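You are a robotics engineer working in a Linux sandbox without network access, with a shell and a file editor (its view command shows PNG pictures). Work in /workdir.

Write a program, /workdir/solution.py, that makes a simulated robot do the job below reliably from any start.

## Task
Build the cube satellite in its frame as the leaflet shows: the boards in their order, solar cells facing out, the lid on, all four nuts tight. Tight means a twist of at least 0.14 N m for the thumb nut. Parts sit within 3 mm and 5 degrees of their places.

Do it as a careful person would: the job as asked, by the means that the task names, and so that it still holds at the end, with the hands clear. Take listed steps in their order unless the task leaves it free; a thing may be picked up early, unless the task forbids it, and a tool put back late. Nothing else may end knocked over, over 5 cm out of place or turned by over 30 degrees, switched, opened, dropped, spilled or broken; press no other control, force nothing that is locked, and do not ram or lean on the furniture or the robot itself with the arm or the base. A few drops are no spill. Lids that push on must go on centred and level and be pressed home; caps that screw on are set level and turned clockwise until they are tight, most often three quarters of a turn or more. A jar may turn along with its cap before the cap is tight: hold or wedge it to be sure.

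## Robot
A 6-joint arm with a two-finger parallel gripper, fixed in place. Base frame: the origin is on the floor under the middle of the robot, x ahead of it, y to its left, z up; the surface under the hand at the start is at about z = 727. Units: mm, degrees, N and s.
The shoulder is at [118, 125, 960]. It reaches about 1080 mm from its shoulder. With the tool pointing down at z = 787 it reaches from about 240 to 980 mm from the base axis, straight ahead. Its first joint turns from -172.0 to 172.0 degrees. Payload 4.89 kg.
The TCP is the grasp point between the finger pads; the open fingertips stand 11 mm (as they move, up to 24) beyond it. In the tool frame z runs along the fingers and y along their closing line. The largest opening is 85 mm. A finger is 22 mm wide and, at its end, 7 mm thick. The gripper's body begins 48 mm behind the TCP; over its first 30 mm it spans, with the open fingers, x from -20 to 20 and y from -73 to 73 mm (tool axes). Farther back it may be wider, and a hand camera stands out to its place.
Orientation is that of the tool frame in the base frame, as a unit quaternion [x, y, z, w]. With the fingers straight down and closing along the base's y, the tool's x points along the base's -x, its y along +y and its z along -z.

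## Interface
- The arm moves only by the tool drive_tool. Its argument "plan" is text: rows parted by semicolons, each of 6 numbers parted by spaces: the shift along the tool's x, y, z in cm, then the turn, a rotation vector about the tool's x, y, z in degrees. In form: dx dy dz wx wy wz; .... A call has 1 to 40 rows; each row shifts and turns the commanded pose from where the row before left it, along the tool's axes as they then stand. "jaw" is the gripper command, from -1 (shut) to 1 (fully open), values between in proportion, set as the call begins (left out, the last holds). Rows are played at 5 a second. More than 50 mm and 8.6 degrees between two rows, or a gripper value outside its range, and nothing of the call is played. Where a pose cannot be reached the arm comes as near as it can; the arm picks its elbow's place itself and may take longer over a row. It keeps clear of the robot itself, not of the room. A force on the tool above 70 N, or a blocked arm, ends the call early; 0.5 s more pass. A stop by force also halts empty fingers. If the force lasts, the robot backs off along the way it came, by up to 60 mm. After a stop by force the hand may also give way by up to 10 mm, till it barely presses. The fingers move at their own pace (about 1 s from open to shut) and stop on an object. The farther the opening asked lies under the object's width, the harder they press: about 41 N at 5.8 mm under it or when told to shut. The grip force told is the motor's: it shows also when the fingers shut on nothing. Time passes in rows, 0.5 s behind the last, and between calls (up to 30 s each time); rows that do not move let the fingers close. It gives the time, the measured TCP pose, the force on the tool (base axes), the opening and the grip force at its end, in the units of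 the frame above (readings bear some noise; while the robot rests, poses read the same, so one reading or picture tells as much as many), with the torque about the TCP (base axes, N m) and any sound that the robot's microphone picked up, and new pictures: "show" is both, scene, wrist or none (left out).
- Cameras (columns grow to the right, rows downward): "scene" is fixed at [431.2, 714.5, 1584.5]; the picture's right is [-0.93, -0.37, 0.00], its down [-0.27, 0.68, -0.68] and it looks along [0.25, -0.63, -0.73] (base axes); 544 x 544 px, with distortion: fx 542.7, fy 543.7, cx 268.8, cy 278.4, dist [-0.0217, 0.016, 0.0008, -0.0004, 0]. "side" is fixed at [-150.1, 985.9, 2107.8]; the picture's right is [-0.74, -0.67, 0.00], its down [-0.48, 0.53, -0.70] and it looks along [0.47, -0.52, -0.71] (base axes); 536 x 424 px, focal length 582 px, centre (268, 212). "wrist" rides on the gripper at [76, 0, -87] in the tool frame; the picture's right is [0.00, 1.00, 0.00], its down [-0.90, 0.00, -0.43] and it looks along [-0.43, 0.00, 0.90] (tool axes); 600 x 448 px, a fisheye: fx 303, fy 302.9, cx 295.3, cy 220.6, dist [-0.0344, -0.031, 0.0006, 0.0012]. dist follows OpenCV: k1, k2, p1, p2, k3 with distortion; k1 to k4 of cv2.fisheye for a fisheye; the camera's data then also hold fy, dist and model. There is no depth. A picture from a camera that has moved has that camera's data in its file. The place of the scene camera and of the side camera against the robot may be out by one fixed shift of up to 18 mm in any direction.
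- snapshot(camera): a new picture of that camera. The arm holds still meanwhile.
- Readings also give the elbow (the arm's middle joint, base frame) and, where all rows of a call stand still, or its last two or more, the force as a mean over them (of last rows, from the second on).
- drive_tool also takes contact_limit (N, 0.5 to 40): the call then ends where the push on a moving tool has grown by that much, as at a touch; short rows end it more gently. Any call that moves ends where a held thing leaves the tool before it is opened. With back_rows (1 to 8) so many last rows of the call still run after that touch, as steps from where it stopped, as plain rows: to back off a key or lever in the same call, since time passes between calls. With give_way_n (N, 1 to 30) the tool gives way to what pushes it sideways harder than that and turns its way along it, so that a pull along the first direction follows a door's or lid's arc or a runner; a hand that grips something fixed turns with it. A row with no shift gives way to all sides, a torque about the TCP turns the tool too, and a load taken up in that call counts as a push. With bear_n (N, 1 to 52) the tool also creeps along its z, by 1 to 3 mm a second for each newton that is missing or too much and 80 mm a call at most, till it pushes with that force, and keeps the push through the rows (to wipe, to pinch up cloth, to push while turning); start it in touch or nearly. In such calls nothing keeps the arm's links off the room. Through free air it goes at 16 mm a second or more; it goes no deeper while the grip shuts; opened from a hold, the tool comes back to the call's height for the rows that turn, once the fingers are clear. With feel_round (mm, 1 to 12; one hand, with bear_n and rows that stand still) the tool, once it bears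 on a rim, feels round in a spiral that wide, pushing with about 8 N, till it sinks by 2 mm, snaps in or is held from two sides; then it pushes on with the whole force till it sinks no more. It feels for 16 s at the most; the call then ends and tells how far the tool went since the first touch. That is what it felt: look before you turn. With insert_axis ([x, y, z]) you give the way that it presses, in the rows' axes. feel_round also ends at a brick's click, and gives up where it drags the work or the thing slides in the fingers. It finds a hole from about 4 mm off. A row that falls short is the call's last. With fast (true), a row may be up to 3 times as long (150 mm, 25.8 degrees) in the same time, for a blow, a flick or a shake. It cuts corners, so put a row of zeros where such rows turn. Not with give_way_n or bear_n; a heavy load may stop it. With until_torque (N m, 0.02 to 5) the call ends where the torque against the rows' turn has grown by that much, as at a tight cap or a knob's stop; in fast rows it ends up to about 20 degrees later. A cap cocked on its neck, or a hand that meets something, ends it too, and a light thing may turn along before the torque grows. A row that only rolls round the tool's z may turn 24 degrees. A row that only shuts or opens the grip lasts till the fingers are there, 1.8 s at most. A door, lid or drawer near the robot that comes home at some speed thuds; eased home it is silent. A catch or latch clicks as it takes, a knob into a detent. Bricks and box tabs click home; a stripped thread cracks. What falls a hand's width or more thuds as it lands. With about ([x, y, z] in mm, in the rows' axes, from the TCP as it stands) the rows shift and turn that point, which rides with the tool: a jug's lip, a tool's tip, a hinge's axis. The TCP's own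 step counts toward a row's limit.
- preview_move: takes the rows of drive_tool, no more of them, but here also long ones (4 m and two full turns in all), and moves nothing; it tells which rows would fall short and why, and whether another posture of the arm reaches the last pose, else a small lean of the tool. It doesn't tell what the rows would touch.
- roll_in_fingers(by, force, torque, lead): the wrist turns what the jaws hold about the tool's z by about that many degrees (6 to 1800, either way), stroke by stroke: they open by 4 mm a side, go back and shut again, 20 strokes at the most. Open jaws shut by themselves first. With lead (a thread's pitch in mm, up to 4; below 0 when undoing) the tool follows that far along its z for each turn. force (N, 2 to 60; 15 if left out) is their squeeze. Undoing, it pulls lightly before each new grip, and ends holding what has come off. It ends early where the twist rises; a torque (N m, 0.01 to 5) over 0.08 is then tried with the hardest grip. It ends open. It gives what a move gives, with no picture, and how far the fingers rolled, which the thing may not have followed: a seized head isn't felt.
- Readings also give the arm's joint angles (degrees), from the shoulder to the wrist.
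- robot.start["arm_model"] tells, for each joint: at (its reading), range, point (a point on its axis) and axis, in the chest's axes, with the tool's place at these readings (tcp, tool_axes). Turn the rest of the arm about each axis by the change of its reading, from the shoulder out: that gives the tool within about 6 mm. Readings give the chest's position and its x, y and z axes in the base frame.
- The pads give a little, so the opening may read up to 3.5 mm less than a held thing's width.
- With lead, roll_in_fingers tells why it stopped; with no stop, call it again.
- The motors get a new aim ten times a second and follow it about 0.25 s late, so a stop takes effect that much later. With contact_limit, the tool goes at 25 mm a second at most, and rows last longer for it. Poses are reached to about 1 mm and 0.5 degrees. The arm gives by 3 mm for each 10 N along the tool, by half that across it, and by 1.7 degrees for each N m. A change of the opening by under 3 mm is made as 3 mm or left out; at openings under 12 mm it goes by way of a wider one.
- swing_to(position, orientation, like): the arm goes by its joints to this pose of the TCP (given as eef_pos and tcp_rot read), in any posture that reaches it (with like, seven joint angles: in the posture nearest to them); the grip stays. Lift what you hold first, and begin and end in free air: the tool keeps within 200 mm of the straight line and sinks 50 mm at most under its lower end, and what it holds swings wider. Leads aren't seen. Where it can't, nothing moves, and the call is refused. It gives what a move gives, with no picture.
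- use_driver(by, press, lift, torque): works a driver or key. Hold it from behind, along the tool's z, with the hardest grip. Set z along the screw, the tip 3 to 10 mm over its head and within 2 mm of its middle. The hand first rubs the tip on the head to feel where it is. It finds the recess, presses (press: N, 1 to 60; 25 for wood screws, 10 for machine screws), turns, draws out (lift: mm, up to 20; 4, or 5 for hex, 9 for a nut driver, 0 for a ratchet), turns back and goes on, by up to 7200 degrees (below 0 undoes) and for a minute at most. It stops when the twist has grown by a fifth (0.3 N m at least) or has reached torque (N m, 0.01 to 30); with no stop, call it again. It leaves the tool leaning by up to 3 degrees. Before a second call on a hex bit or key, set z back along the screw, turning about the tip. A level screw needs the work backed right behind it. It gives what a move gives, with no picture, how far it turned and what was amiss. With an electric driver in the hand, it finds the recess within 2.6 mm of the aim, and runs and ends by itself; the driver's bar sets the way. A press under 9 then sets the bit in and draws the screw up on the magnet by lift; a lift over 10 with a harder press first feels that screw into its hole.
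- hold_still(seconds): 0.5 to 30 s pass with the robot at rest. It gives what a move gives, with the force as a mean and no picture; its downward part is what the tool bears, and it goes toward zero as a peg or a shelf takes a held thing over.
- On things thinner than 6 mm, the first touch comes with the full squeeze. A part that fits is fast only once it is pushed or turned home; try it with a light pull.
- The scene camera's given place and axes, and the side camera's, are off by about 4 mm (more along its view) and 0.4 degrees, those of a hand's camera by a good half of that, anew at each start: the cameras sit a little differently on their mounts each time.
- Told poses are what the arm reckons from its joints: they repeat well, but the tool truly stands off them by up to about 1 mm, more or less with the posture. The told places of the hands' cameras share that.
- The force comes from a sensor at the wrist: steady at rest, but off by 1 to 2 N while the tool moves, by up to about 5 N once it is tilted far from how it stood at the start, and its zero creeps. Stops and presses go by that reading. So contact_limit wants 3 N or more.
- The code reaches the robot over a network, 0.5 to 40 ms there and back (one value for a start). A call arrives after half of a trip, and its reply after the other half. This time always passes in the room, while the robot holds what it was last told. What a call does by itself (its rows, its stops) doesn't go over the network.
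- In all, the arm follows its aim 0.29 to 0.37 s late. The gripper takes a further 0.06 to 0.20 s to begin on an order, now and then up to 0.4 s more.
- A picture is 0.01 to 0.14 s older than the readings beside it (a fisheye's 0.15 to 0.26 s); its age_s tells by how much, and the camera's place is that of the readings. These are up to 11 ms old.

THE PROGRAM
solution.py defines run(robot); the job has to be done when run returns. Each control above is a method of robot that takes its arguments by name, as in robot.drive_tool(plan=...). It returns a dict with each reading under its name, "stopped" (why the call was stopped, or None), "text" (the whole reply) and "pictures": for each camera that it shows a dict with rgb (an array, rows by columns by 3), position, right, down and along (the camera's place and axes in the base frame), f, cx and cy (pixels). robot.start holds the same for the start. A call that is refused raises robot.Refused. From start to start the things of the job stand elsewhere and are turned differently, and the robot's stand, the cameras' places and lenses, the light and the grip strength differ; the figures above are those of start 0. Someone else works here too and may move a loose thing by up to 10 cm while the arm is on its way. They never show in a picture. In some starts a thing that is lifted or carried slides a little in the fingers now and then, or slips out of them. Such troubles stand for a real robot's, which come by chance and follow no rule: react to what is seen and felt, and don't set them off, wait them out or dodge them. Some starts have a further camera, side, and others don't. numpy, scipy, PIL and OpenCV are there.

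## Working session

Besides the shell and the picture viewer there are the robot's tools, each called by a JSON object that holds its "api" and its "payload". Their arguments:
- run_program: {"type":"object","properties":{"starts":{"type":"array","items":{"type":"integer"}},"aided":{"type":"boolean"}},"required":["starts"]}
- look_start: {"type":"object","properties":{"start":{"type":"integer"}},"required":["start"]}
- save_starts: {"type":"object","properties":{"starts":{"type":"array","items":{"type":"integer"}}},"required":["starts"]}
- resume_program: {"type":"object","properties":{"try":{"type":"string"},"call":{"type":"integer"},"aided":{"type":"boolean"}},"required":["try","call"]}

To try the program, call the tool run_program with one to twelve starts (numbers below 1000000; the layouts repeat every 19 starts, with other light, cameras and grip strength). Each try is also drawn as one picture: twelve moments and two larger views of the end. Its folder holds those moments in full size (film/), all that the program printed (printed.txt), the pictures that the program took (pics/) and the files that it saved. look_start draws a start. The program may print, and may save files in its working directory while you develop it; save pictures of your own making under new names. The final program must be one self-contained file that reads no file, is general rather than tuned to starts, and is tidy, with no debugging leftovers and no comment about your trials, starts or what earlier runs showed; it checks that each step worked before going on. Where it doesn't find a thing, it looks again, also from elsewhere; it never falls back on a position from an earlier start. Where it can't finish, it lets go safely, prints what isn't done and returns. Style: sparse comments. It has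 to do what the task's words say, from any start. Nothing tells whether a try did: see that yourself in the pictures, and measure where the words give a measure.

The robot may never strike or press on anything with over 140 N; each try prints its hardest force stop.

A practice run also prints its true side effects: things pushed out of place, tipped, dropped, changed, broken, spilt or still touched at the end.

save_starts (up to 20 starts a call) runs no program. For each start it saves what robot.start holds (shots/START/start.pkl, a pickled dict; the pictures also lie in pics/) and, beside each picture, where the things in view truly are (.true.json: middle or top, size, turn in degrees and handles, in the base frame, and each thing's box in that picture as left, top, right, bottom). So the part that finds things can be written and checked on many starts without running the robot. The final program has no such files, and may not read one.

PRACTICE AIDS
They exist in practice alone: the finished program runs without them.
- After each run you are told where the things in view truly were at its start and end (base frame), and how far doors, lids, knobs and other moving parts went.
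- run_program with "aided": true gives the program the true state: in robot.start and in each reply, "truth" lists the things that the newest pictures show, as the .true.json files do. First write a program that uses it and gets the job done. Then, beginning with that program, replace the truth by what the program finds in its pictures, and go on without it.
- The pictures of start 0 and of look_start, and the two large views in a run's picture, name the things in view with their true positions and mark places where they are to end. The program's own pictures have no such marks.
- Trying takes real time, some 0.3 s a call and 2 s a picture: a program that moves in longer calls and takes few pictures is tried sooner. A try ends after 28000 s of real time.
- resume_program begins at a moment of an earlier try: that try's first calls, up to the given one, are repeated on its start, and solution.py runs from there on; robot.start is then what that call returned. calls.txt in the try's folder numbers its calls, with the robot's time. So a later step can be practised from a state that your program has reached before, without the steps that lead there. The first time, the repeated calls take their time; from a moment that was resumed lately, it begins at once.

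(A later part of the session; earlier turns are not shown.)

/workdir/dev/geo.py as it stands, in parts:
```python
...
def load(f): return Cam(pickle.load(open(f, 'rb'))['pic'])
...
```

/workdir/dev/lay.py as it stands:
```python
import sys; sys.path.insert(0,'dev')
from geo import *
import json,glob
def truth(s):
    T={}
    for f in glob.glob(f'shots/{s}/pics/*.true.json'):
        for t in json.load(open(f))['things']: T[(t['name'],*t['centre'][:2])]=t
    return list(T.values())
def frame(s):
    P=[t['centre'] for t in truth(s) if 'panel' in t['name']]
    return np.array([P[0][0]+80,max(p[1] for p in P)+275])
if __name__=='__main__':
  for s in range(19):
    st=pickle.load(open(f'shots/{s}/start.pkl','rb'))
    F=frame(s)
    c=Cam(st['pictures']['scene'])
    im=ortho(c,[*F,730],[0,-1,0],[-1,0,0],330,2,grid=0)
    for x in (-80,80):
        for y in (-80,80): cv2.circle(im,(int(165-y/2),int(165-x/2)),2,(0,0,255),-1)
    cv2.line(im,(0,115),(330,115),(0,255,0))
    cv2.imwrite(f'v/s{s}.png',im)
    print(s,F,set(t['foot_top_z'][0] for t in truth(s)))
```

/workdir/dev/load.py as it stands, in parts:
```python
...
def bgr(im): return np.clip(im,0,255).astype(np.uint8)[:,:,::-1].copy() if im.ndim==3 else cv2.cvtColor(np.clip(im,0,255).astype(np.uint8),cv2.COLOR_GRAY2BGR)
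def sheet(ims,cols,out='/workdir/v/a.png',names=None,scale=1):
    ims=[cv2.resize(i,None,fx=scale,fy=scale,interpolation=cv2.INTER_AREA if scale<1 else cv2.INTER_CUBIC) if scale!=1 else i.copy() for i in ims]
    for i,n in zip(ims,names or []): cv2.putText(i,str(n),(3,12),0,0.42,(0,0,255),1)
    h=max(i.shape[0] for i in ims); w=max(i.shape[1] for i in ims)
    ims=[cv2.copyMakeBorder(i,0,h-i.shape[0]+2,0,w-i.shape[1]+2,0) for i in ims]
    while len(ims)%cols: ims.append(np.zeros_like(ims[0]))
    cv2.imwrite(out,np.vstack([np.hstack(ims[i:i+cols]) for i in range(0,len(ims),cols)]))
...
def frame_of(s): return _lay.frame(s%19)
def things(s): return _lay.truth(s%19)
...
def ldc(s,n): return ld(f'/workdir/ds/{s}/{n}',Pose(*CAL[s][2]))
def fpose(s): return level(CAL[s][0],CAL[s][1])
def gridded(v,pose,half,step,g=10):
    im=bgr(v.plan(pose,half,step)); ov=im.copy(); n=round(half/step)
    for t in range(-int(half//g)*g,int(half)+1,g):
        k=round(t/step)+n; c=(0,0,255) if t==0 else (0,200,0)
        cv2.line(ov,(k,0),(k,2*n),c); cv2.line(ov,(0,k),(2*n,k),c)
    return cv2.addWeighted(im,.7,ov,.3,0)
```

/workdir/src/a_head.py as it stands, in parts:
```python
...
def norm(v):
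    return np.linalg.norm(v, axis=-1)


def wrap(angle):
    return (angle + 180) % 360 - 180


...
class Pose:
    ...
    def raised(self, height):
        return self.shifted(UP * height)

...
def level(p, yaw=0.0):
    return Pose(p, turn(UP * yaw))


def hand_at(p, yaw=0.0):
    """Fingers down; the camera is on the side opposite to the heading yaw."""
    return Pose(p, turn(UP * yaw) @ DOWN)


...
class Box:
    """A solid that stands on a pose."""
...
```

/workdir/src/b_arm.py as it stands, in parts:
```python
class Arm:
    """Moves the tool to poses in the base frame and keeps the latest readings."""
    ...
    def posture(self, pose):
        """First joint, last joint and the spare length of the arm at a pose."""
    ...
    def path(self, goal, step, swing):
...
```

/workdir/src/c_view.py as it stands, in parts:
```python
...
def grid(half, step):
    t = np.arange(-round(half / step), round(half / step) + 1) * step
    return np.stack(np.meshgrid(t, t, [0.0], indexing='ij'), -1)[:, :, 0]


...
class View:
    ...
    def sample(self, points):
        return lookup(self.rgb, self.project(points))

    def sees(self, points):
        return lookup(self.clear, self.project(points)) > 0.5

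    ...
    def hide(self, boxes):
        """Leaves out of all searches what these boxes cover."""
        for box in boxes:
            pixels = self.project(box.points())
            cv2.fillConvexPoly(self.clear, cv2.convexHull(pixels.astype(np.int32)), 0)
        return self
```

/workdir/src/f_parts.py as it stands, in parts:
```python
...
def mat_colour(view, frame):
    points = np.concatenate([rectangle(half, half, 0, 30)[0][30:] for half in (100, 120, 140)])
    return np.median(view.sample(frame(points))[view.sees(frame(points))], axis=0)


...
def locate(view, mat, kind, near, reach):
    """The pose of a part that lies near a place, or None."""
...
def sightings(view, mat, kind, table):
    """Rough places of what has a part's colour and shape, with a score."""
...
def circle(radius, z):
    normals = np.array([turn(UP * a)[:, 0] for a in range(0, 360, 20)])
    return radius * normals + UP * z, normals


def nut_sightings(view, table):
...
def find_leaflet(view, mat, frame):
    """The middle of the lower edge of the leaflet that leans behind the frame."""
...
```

View /workdir/start0/pics/000_scene.png

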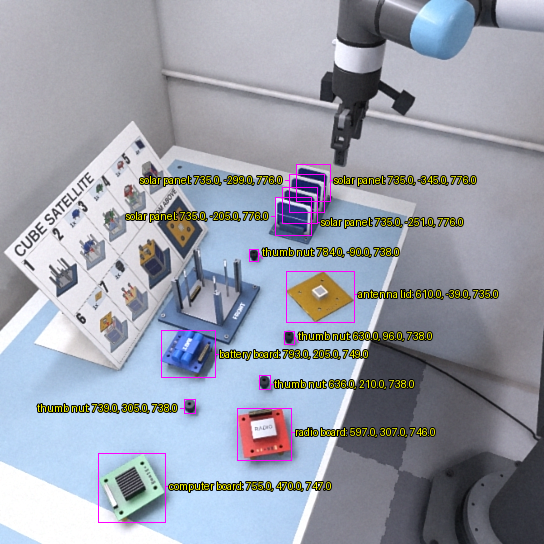

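```bash
cd /workdir && cat > dev/t5.py <<'EOF'
import sys; sys.path.insert(0,'/workdir/dev')
from load import *
import time
def fixtures(s):
    F=fpose(s); mat=mat_colour(ldc(s,'fr5'),F)
    L=find_leaflet(ldc(s,'fr5'),mat,F)[1]
    rack=level(F.p+[-80,-345,0])
    return F,mat,[Box(F,82,82,16),Box(F,52,52,125),Box(rack,50,95,95),Box(L@Pose(R=LEAFLET_LEAN),3,205,340)]
if __name__=='__main__':
  A={}
  for s in range(19):
    F,mat,fx=fixtures(s)
    SV=[ldc(s,f'sv{i}').hide(fx) for i in range(6)]
    for k,K in zip(('battery','computer','radio','antenna'),KINDS):
        t=[t for t in things(s) if t['name'].startswith(k)][0]; c=np.array(t['centre'][:2])
        S=[x for v in SV for x in sightings(v,mat,K,F.p[2])]
        good=[sc for sc,p in S if norm(p.p[:2]-c)<10]; bad=[sc for sc,p in S if norm(p.p[:2]-c)>=10]
        if max(good,default=0)<max(bad,default=0)+.15: print(s,k,np.array(good),np.array(bad))
        if k!='battery': continue
        P=[]
        for n in 'ab':
            v=ldc(s,f'{k}0_{n}'); p=locate(v,mat,K,level([*c+5,F.p[2]]),12)
            if p is None or abs(wrap(p.yaw-t['yaw']-90))>1.5 or locate.info[0]<.6 or locate.info[2]<.7: print(s,k,n,locate.info,p and p.yaw)
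            if p is not None: P.append(p)
        if len(P)==2: A.setdefault(k,[]).append([*(P[0].p-P[1].p)[:2],P[0].yaw-P[1].yaw])
    N=np.array([t['centre'][:2] for t in things(s) if 'nut' in t['name']])
    S=[x for v in SV for x in nut_sightings(v,F.p[2])]
    d=[norm(N-p.p[:2]) for sc,p in S]
    print(s,len(N),'nuts',[np.array([sc for (sc,p),e in zip(S,d) if e[i]<10]) for i in range(len(N))],'bad',[np.r_[sc*100,p.p[:2]-F.p[:2]].round() for (sc,p),e in zip(S,d) if e.min()>=10])
  for k in A: print(k,np.mean(A[k],0),np.std(A[k],0),np.abs(A[k]).max(0))
EOF
time python3 dev/t5.py
```

```text
0 4 nuts [array([1.  , 0.98, 0.98], dtype=float32), array([1.  , 1.  , 1.  , 0.95], dtype=float32), array([1.  , 1.  , 0.99, 0.98], dtype=float32), array([0.98, 1.  , 1.  ], dtype=float32)] bad [array([  92.,  -43., -167.]), array([  88., -212., -123.]), array([  71.,  122., -211.]), array([  73., -193., -125.]), array([ 70., -15., 174.]), array([  87., -113.,  589.]), array([ 85., -26., 593.]), array([  80., -156.,  520.]), array([  86., -205.,  205.]), array([ 99., -84., 227.])]
1 4 nuts [array([1.  , 1.  , 1.  , 0.97], dtype=float32), array([0.98, 1.  ], dtype=float32), array([1.  , 1.  , 0.99, 0.98], dtype=float32), array([1.  , 1.  , 0.99], dtype=float32)] bad [array([  99., -138.,  -52.]), array([  89., -202.,  -91.]), array([  85.,  -66., -173.]), array([  81., -239.,  -91.]), array([  63.,  154., -190.]), array([ 86., -76., 129.]), array([ 88.,   9., 362.]), array([  89., -116.,  591.]), array([  84., -156.,  670.]), array([ 81., -25., 595.]), array([  93., -120.,  594.]), array([  83., -161.,  670.]), array([  81., -130.,  621.]), array([  76., -148.,  653.]), array([  77., -185.,  -84.])]
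2 4 nuts [array([1.  , 1.  , 1.  , 0.98], dtype=float32), array([1.  , 1.  , 0.99, 0.97], dtype=float32), array([1.  , 1.  , 1.  , 0.98], dtype=float32), array([1., 1.], dtype=float32)] bad [array([  78.,   -6., -188.]), array([  70.,  133., -147.]), array([ 82., -23., 120.]), array([ 73., -23.,  92.]), array([ 91., -40., 674.]), array([  87., -113.,  588.]), array([ 93., -50., 361.]), array([  90., -121.,  594.]), array([  87., -162.,  671.]), array([  80., -130.,  621.]), array([ 72., -20.,  89.])]
3 4 nuts [array([1.  , 1.  , 0.97, 0.99], dtype=float32), array([0.99, 0.99], dtype=float32), array([1.  , 1.  , 1.  , 0.97], dtype=float32), array([0.99, 1.  ], dtype=float32)] bad [array([  88., -204., -142.]), array([  88., -202., -144.]), array([  79.,  114., -324.]), array([  81., -248.,  224.]), array([ 81., -59., 291.]), array([ 81., -63., 310.]), array([ 85., -28., 593.]), array([  86., -116.,  589.]), array([ 79., -87., 126.]), array([ 98., -87., 114.]), array([  79., -224.,  205.]), array([  74., -243.,  226.])]
4 4 nuts [array([1., 1.], dtype=float32), array([1.  , 1.  , 0.99], dtype=float32), array([1.  , 1.  , 0.99, 1.  ], dtype=float32), array([1. , 1. , 1. , 0.9], dtype=float32)] bad [array([  96., -248.,   24.]), array([  76., -208., -130.]), array([  69.,  119., -222.]), array([ 68., -19.,  91.]), array([67., 37., 83.]), array([ 85.,  61., 286.]), array([  85., -114.,  590.]), array([ 80.,  21., 131.]), array([  90., -141.,  347.]), array([ 88., -92., 205.]), array([  91., -121.,  592.]), array([  82., -128.,  618.]), array([  94., -100.,  235.]), array([ 83., -86., 194.])]
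5 4 nuts [array([0.95, 1.  , 1.  , 1.  ], dtype=float32), array([1., 1.], dtype=float32), array([0.99, 1.  , 1.  , 0.99], dtype=float32), array([1., 1.], dtype=float32)] bad [array([  87.,  -15., -165.]), array([  65., -359., -127.]), array([ 93., -35., 671.]), array([  90., -108.,  587.]), array([  80., -145.,   83.]), array([  72., -155.,  522.]), array([ 80.,  16., 198.]), array([  74., -154.,  668.]), array([  85., -160.,  669.]), array([  92., -117.,  593.]), array([ 77., -30., 593.]), array([ 83., -19., 118.])]
6 4 nuts [array([0.96, 1.  ], dtype=float32), array([0.99, 1.  ], dtype=float32), array([0.99, 1.  , 0.98], dtype=float32), array([0.99, 0.99], dtype=float32)] bad [array([  79., -202.,  -42.]), array([  83., -494., -118.]), array([  80., -240.,  -74.]), array([  81.,  -82., -164.]), array([  75., -217.,   -5.]), array([  98., -133.,   92.]), array([  71., -200.,  -12.]), array([  84., -262.,   -7.]), array([  65., -266.,  -35.]), array([  91., -210.,  -55.]), array([  75., -210.,  256.]), array([ 94., -39., 725.]), array([ 90., -42., 675.]), array([  83., -116.,  590.]), array([ 82., -29., 597.]), array([  81., -164.,  671.]), array([  77., -508.,  310.]), array([  76., -508.,  329.]), array([ 99., -91., 171.]), array([  98., -140.,  -42.]), array([  93., -196.,  -40.]), array([  93., -196.,  -63.])]
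7 4 nuts [array([0.99], dtype=float32), array([0.97, 1.  , 1.  ], dtype=float32), array([0.98, 1.  , 1.  , 1.  ], dtype=float32), array([0.99, 0.96, 1.  ], dtype=float32)] bad [array([  70., -229.,  -26.]), array([  81., -178.,   97.]), array([  73., -231.,  -26.]), array([  62.,  111., -316.]), array([ 91.,  38., 261.]), array([ 96., -42., 725.]), array([  88., -116.,  590.]), array([  82., -158.,  673.]), array([  95., -122.,  595.]), array([  80., -163.,  672.]), array([  73., -149.,  652.]), array([  75., -132.,  625.]), array([  95., -145., -165.]), array([  78., -213.,  -88.])]
8 4 nuts [array([1.  , 1.  , 0.99], dtype=float32), array([0.97], dtype=float32), array([1.  , 1.  , 0.99], dtype=float32), array([1.  , 1.  , 1.  , 0.98], dtype=float32)] bad [array([  98., -133., -164.]), array([  90., -222., -181.]), array([  65., -259., -737.]), array([ 98.,  82., 181.]), array([ 71., -61., 190.]), array([  82., -110.,  583.]), array([ 98.,  74., 192.]), array([  78., -137.,  137.]), array([  73., -137.,  169.]), array([ 83., -70., 111.])]
9 4 nuts [array([1.  , 1.  , 0.98, 0.95], dtype=float32), array([0.72, 0.97], dtype=float32), array([1.  , 1.  , 0.99], dtype=float32), array([1., 1.], dtype=float32)] bad [array([  95.,  -97., -198.]), array([  97., -114.,  -91.]), array([  84.,  -99., -198.]), array([  75.,  129., -224.]), array([  81., -155.,  519.]), array([ 69.,   4., 207.]), array([ 96.,  13., 196.]), array([ 87.,  26., 219.]), array([  80., -161.,  514.]), array([ 84., -22., 238.]), array([  80., -149.,   74.]), array([  79., -124.,   74.])]
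10 4 nuts [array([0.97], dtype=float32), array([0.99, 1.  , 1.  ], dtype=float32), array([1., 1., 1.], dtype=float32), array([1.], dtype=float32)] bad [array([  97.,  -10., -213.]), array([  96.,   -4., -215.]), array([ 88., -49., 142.]), array([ 83., -59., 171.]), array([  85., -119.,  593.]), array([ 85., -26., 594.]), array([ 81., -52., 154.]), array([ 78., -59., 173.]), array([  83., -157.,  670.]), array([  89., -138.,  144.]), array([  96., -133.,   97.]), array([  96., -152.,   -0.]), array([  96., -114.,  174.]), array([ 95., -48., 148.]), array([  81., -134.,  221.])]
11 4 nuts [array([1.  , 0.99, 0.99, 0.99], dtype=float32), array([0.95, 1.  , 1.  , 1.  ], dtype=float32), array([1., 1.], dtype=float32), array([0.96, 1.  , 1.  , 1.  ], dtype=float32)] bad [array([  85.,  -75., -171.]), array([  72., -441., -154.]), array([ 99.,  -4., 355.]), array([ 76., -38., 241.]), array([ 63., -19., 225.]), array([  93., -114.,  590.]), array([ 78., -31., 380.]), array([  83., -158.,  670.]), array([ 83., -76., 222.]), array([ 80., -27., 595.]), array([  82., -156.,  521.]), array([  83., -163.,  670.])]
12 computer [0.83 0.8  0.91] [0.87 0.41]
12 4 nuts [array([1.  , 1.  , 0.99, 0.99], dtype=float32), array([1.  , 1.  , 1.  , 0.98], dtype=float32), array([1.  , 1.  , 0.99], dtype=float32), array([0.97, 1.  ], dtype=float32)] bad [array([  97.,   76., -159.]), array([ 68., 171., -98.]), array([ 90., -35., 700.]), array([  88., -110.,  588.]), array([ 90., -37., 673.]), array([ 76., -36., 726.]), array([ 75., -86., 598.]), array([  89., -120.,  593.]), array([  85., -161.,  670.]), array([  81., -263.,  230.]), array([ 77., -31., 595.]), array([  89., -235.,  282.]), array([ 81.,  35., 195.])]
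13 4 nuts [array([1., 1., 1.], dtype=float32), array([0.97, 0.99, 1.  , 1.  ], dtype=float32), array([0.98, 1.  , 1.  , 1.  ], dtype=float32), array([1.  , 1.  , 0.99, 0.99], dtype=float32)] bad [array([  89., -156.,   41.]), array([  85., -181.,  107.]), array([  65., -126.,  101.]), array([  93., -114.,  589.]), array([  83., -156.,  668.]), array([ 79., -26., 594.]), array([  74., -157.,  522.]), array([  93., -118.,  592.]), array([  82., -167.,   46.]), array([  75., -133.,  623.]), array([  81., -117.,   85.]), array([  78., -166.,   77.])]
14 4 nuts [array([0.97, 0.99, 1.  , 1.  ], dtype=float32), array([1.  , 1.  , 1.  , 0.99], dtype=float32), array([1.], dtype=float32), array([0.96, 1.  , 1.  , 1.  ], dtype=float32)] bad [array([  70.,  -46., -173.]), array([  89., -175.,   50.]), array([  70.,  138., -154.]), array([  64.,  -37., -177.]), array([ 93., -39., 675.]), array([  86., -113.,  590.]), array([ 76., -85., 597.]), array([  74., -157.,  522.]), array([ 78., -27., 596.]), array([  74., -157.,  671.]), array([ 77.,  15., 165.]), array([  90., -120.,  594.]), array([  73., -200.,  339.])]
15 4 nuts [array([], dtype=float64), array([0.98, 1.  ], dtype=float32), array([1.  , 1.  , 0.99, 0.98], dtype=float32), array([0.99], dtype=float32)] bad [array([  77., -197., -151.]), array([  75., -494., -250.]), array([  83., -178., -157.]), array([ 99.,  45., 204.]), array([ 84.,  44., 131.]), array([ 85.,  45., 144.]), array([  90., -116.,  590.]), array([ 77., -86., 595.]), array([  87., -361.,  -12.]), array([  82., -124.,  359.]), array([  83., -182.,  330.]), array([  69., -247.,  -29.])]
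16 4 nuts [array([0.99], dtype=float32), array([0.93, 0.99], dtype=float32), array([1.  , 1.  , 0.99], dtype=float32), array([1.  , 1.  , 1.  , 0.98], dtype=float32)] bad [array([  99.,  -99., -127.]), array([  82., -201.,  -41.]), array([  77.,   86., -130.]), array([ 98., -28., 279.]), array([ 82., -52., 231.]), array([  88., -112.,  588.]), array([  86., -197.,  254.]), array([ 84., -24., 591.]), array([  85., -204.,  310.]), array([  85., -155.,  260.]), array([ 79., -66., 223.]), array([ 81., -94., 182.]), array([ 78., -60., 149.]), array([ 84., -86., 167.])]
17 4 nuts [array([1.  , 1.  , 0.98, 1.  ], dtype=float32), array([0.97, 1.  , 1.  ], dtype=float32), array([1., 1.], dtype=float32), array([0.99, 0.99, 1.  , 0.98], dtype=float32)] bad [array([  76., -182., -152.]), array([  66., -170., -158.]), array([  68.,  148., -193.]), array([ 95.,  28., 189.]), array([ 93.,  28., 215.]), array([ 85., -23., 197.]), array([ 77., -52., 170.]), array([ 67.,  27., 197.]), array([ 92., -39., 675.]), array([  88., -115.,  592.]), array([ 81., -29., 595.]), array([ 77., -22., 194.]), array([  75., -159.,  670.]), array([  73., -244.,  150.]), array([  75., -173.,  148.])]
18 4 nuts [array([0.96, 0.99], dtype=float32), array([0.99, 0.99], dtype=float32), array([0.95, 1.  , 1.  , 1.  ], dtype=float32), array([0.98, 1.  , 0.97], dtype=float32)] bad [array([  80., -491., -207.]), array([  74.,  126., -190.]), array([  66., -109., -167.]), array([  83., -226.,  289.]), array([  77., -215.,  214.]), array([  81., -193.,  198.]), array([  70., -172.,  181.]), array([  94., -231.,  135.]), array([  91., -176.,  277.]), array([  93., -115.,  592.]), array([  87., -157.,  669.]), array([ 86., -27., 593.]), array([ 78., -72., 406.]), array([  86., -163.,  278.]), array([  81., -202.,  311.]),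 array([  78., -264.,  170.]), array([  74., -204.,  120.]), array([  73., -223.,  125.])]
battery [ 0.06 -0.03  0.02] [0.23 0.24 0.07] [0.57 0.53 0.18]
real	0m47.622s
user	0m43.888s
sys	0m4.208s
```

```bash
cd /workdir && cat > dev/v1.py <<'EOF'
import sys; sys.path.insert(0,'/workdir/dev')
from load import *
ims=[]
for s in (0,5):
  F=fpose(s); mat=mat_colour(ldc(s,'fr5'),F)
  for k,K in zip(('battery','computer','radio','antenna'),KINDS):
    t=[t for t in things(s) if t['name'].startswith(k)][0]; c=np.array(t['centre'][:2])
    v=ldc(s,f'{k}0_b'); p=locate(v,mat,K,level([*c,F.p[2]]),12)
    ims.append(gridded(v,p.raised(K.height if s==0 else K.top),55,0.35))
sheet(ims,4)
import pickle
st=pickle.load(open('shots/0/start.pkl','rb'))
class R: start=st
for s in range(19):
    R.start=pickle.load(open(f'shots/{s}/start.pkl','rb')); a=Arm(R)
    out=[]
    for t in things(s):
        if 'panel' in t['name']: continue
        c=t['centre']; z={'ba':774,'co':776,'ra':776,'an':755,'th':760}[t['name'][:2]]
        j1,_,sp=a.posture(hand_at([*c[:2],z]))
        sp2=a.posture(hand_at([*c[:2],z+60]))[2]
        if sp2<10 or abs(wrap(t['yaw']+90-j1))>172 and t['name'][:2]!='th': out.append((t['name'][:5],round(sp),round(sp2),round(wrap(t['yaw']+90-j1))))
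    print(s,a.base.round(),frame_of(s),round(a.posture(hand_at([*frame_of(s),880]))[2]),out)
EOF
python3 dev/v1.py
```

```text
0 [ 60.   0. 960.] [815.  70.] 151 [('batte', 165, 157, 177)]
1 [ 60.  -0. 960.] [865. -30.] 104 []
2 [ 60.   0. 960.] [815. -30.] 153 []
3 [ 60.  -0. 960.] [865.  70.] 102 [('batte', -43, -49, 41)]
4 [ 60.  -0. 960.] [815.  20.] 154 [('compu', 6, 0, 60)]
5 [ 60.   0. 960.] [765. -30.] 203 []
6 [ 60.   0. 960.] [915. -80.] 51 []
7 [ 60.   0. 960.] [865. -80.] 101 []
8 [ 60.   0. 960.] [765. 120.] 193 []
9 [ 60.  -0. 960.] [765. 120.] 193 []
10 [ 60.  -0. 960.] [865.  20.] 104 [('thumb', 4, -1, -161)]
11 [ 60.  -0. 960.] [865. -30.] 104 []
12 [ 60.   0. 960.] [765. -30.] 202 []
13 [ 60.  -0. 960.] [815.  20.] 154 [('radio', -20, -27, 12)]
14 [ 60.   0. 960.] [865. -30.] 104 [('anten', 130, 124, -174), ('thumb', -41, -46, 74)]
15 [ 60.  -0. 960.] [915.  70.] 52 [('thumb', -7, -12, -36), ('thumb', -25, -31, -17)]
16 [ 60.   0. 960.] [815.  70.] 151 [('thumb', -25, -31, -49)]
17 [ 60.  -0. 960.] [915. -30.] 55 [('compu', -29, -35, -142)]
18 [ 60.   0. 960.] [915.  20.] 55 [('compu', 13, 6, -133)]
```

View /workdir/v/a.png

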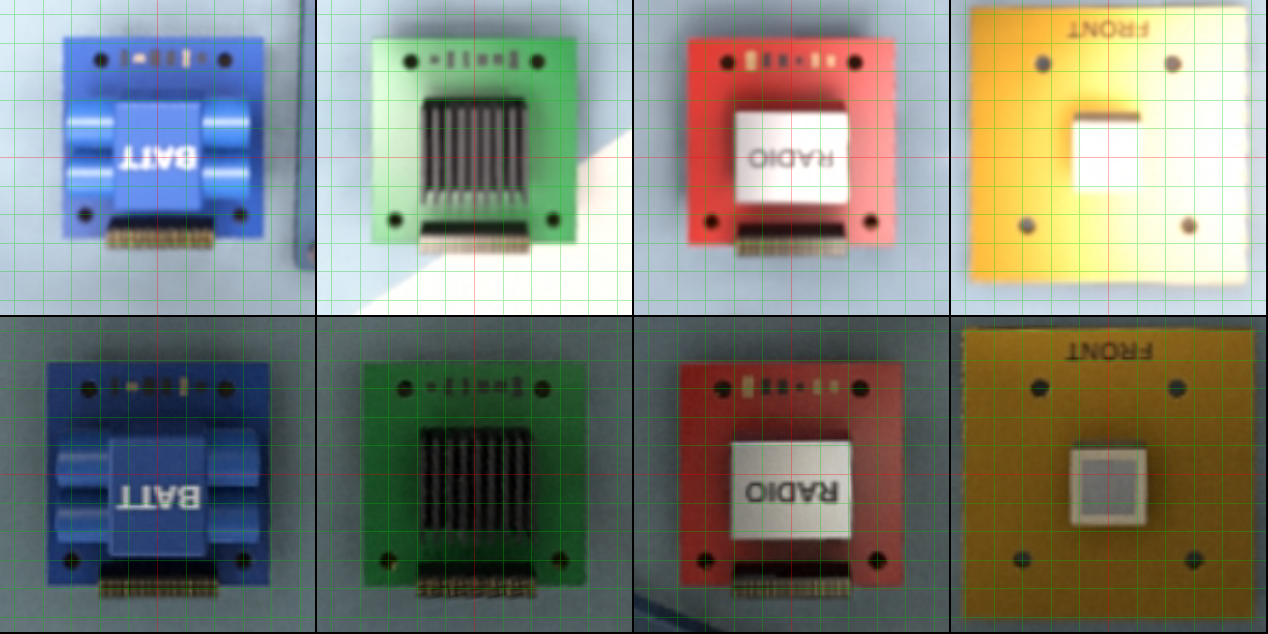

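```bash
cd /workdir && ls runs/007_start0 runs/009_start0 | tr '\n' ' '; cat > dev/v2.py <<'EOF'
import sys; sys.path.insert(0,'/workdir/dev')
from load import *
ims=[]
for s in (12,15):
    F=fpose(s); P=F(grid(600,2)); acc=np.zeros(P.shape[:2]+(3,)); best=np.full(P.shape[:2],1e9)
    for i in range(6):
        v=ldc(s,f'sv{i}'); d=norm(P-v.camera.p)+1e6*~v.sees(P); m=d<np.minimum(best,1e5); acc[m]=v.sample(P)[m]; best=np.minimum(best,d)
    im=bgr(acc)
    for t in range(0,601,50): cv2.line(im,(t,0),(t,8),(0,0,255)); cv2.line(im,(0,t),(8,t),(0,0,255))
    for k in range(19):
        for t in things(k):
            if 'panel' not in t['name']:
                c=(np.array(t['centre'][:2])-frame_of(k))/2+300; cv2.circle(im,(int(c[1]),int(c[0])),2,(0,255,0) if 'nut' in t['name'] else (255,0,255),-1)
    ims.append(im)
sheet(ims,2)
EOF
python3 dev/v2.py
```

```text
runs/007_start0: b0_grip.pkl b0_grip.png b0_pre.pkl b0_pre.png b_grip.pkl b_grip.png b_out.pkl b_out.png b_over.pkl b_over.png b_pre.pkl b_pre.png c_grip.pkl c_grip.png c_out.pkl c_out.png c_over.pkl c_over.png c_pre.pkl c_pre.png calls.txt film film.png p0_in.pkl p0_in.png p0_out.pkl p0_out.png p0_over.pkl p0_over.png p0_pre.pkl p0_pre.png p0_up.pkl p0_up.png p1_in.pkl p1_in.png p1_out.pkl p1_out.png p1_over.pkl p1_over.png p1_pre.pkl p1_pre.png p1_up.pkl p1_up.png p2_in.pkl p2_in.png p2_out.pkl p2_out.png p2_over.pkl p2_over.png p2_pre.pkl p2_pre.png p2_up.pkl p2_up.png p3_in.pkl p3_in.png p3_out.pkl p3_out.png p3_over.pkl p3_over.png p3_pre.pkl p3_pre.png p3_up.pkl p3_up.png pics printed.txt r_grip.pkl r_grip.png r_out.pkl r_out.png r_over.pkl r_over.png r_pre.pkl r_pre.png solution.py  runs/009_start0: calls.txt film film.png l_grip.pkl l_grip.png l_out.pkl l_out.png l_over.pkl l_over.png l_pre.pkl l_pre.png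 n0_grip.pkl n0_grip.png n0_on.pkl n0_on.png n0_over.pkl n0_over.png n0_pre.pkl n0_pre.png n0_r0.pkl n0_r0.png n0_r1.pkl n0_r1.png n0_r2.pkl n0_r2.png n1_grip.pkl n1_grip.png n1_on.pkl n1_on.png n1_over.pkl n1_over.png n1_pre.pkl n1_pre.png n1_r.pkl n1_r.png p0_l.pkl p0_l.png p0_out.pkl p0_out.png p0_over.pkl p0_over.png p0_overs.pkl p0_overs.png p0_pre.pkl p0_pre.png p0_up.pkl p0_up.png p1_l.pkl p1_l.png p1_out.pkl p1_out.png p1_over.pkl p1_over.png p1_overs.pkl p1_overs.png p1_pre.pkl p1_pre.png p1_up.pkl p1_up.png pics printed.txt solution.py 
```

View /workdir/v/a.png

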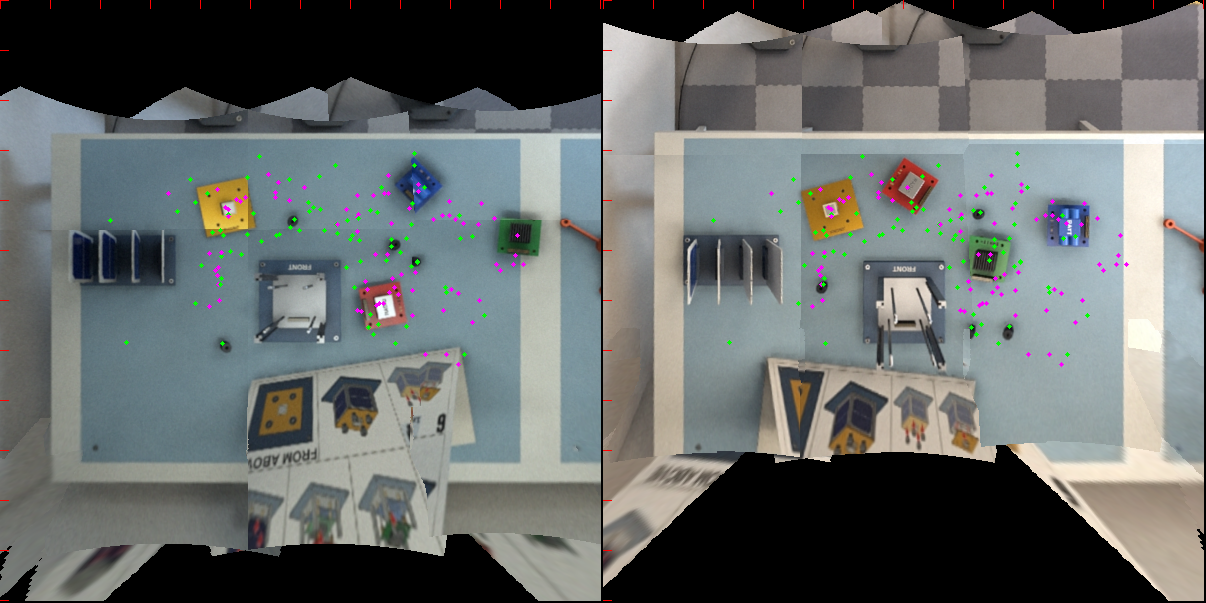

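```bash
cd /workdir && python3 -c "
import sys; sys.path.insert(0,'dev')
from load import *
n=['007_start0/p0_up','007_start0/p1_over','009_start0/p0_overs','009_start0/n0_grip','009_start0/n0_over','009_start0/n0_r2']
sheet([cv2.imread('runs/'+f+'.png')[:,100:500] for f in n],3,names=n)
"
```

```text
(no output)
```

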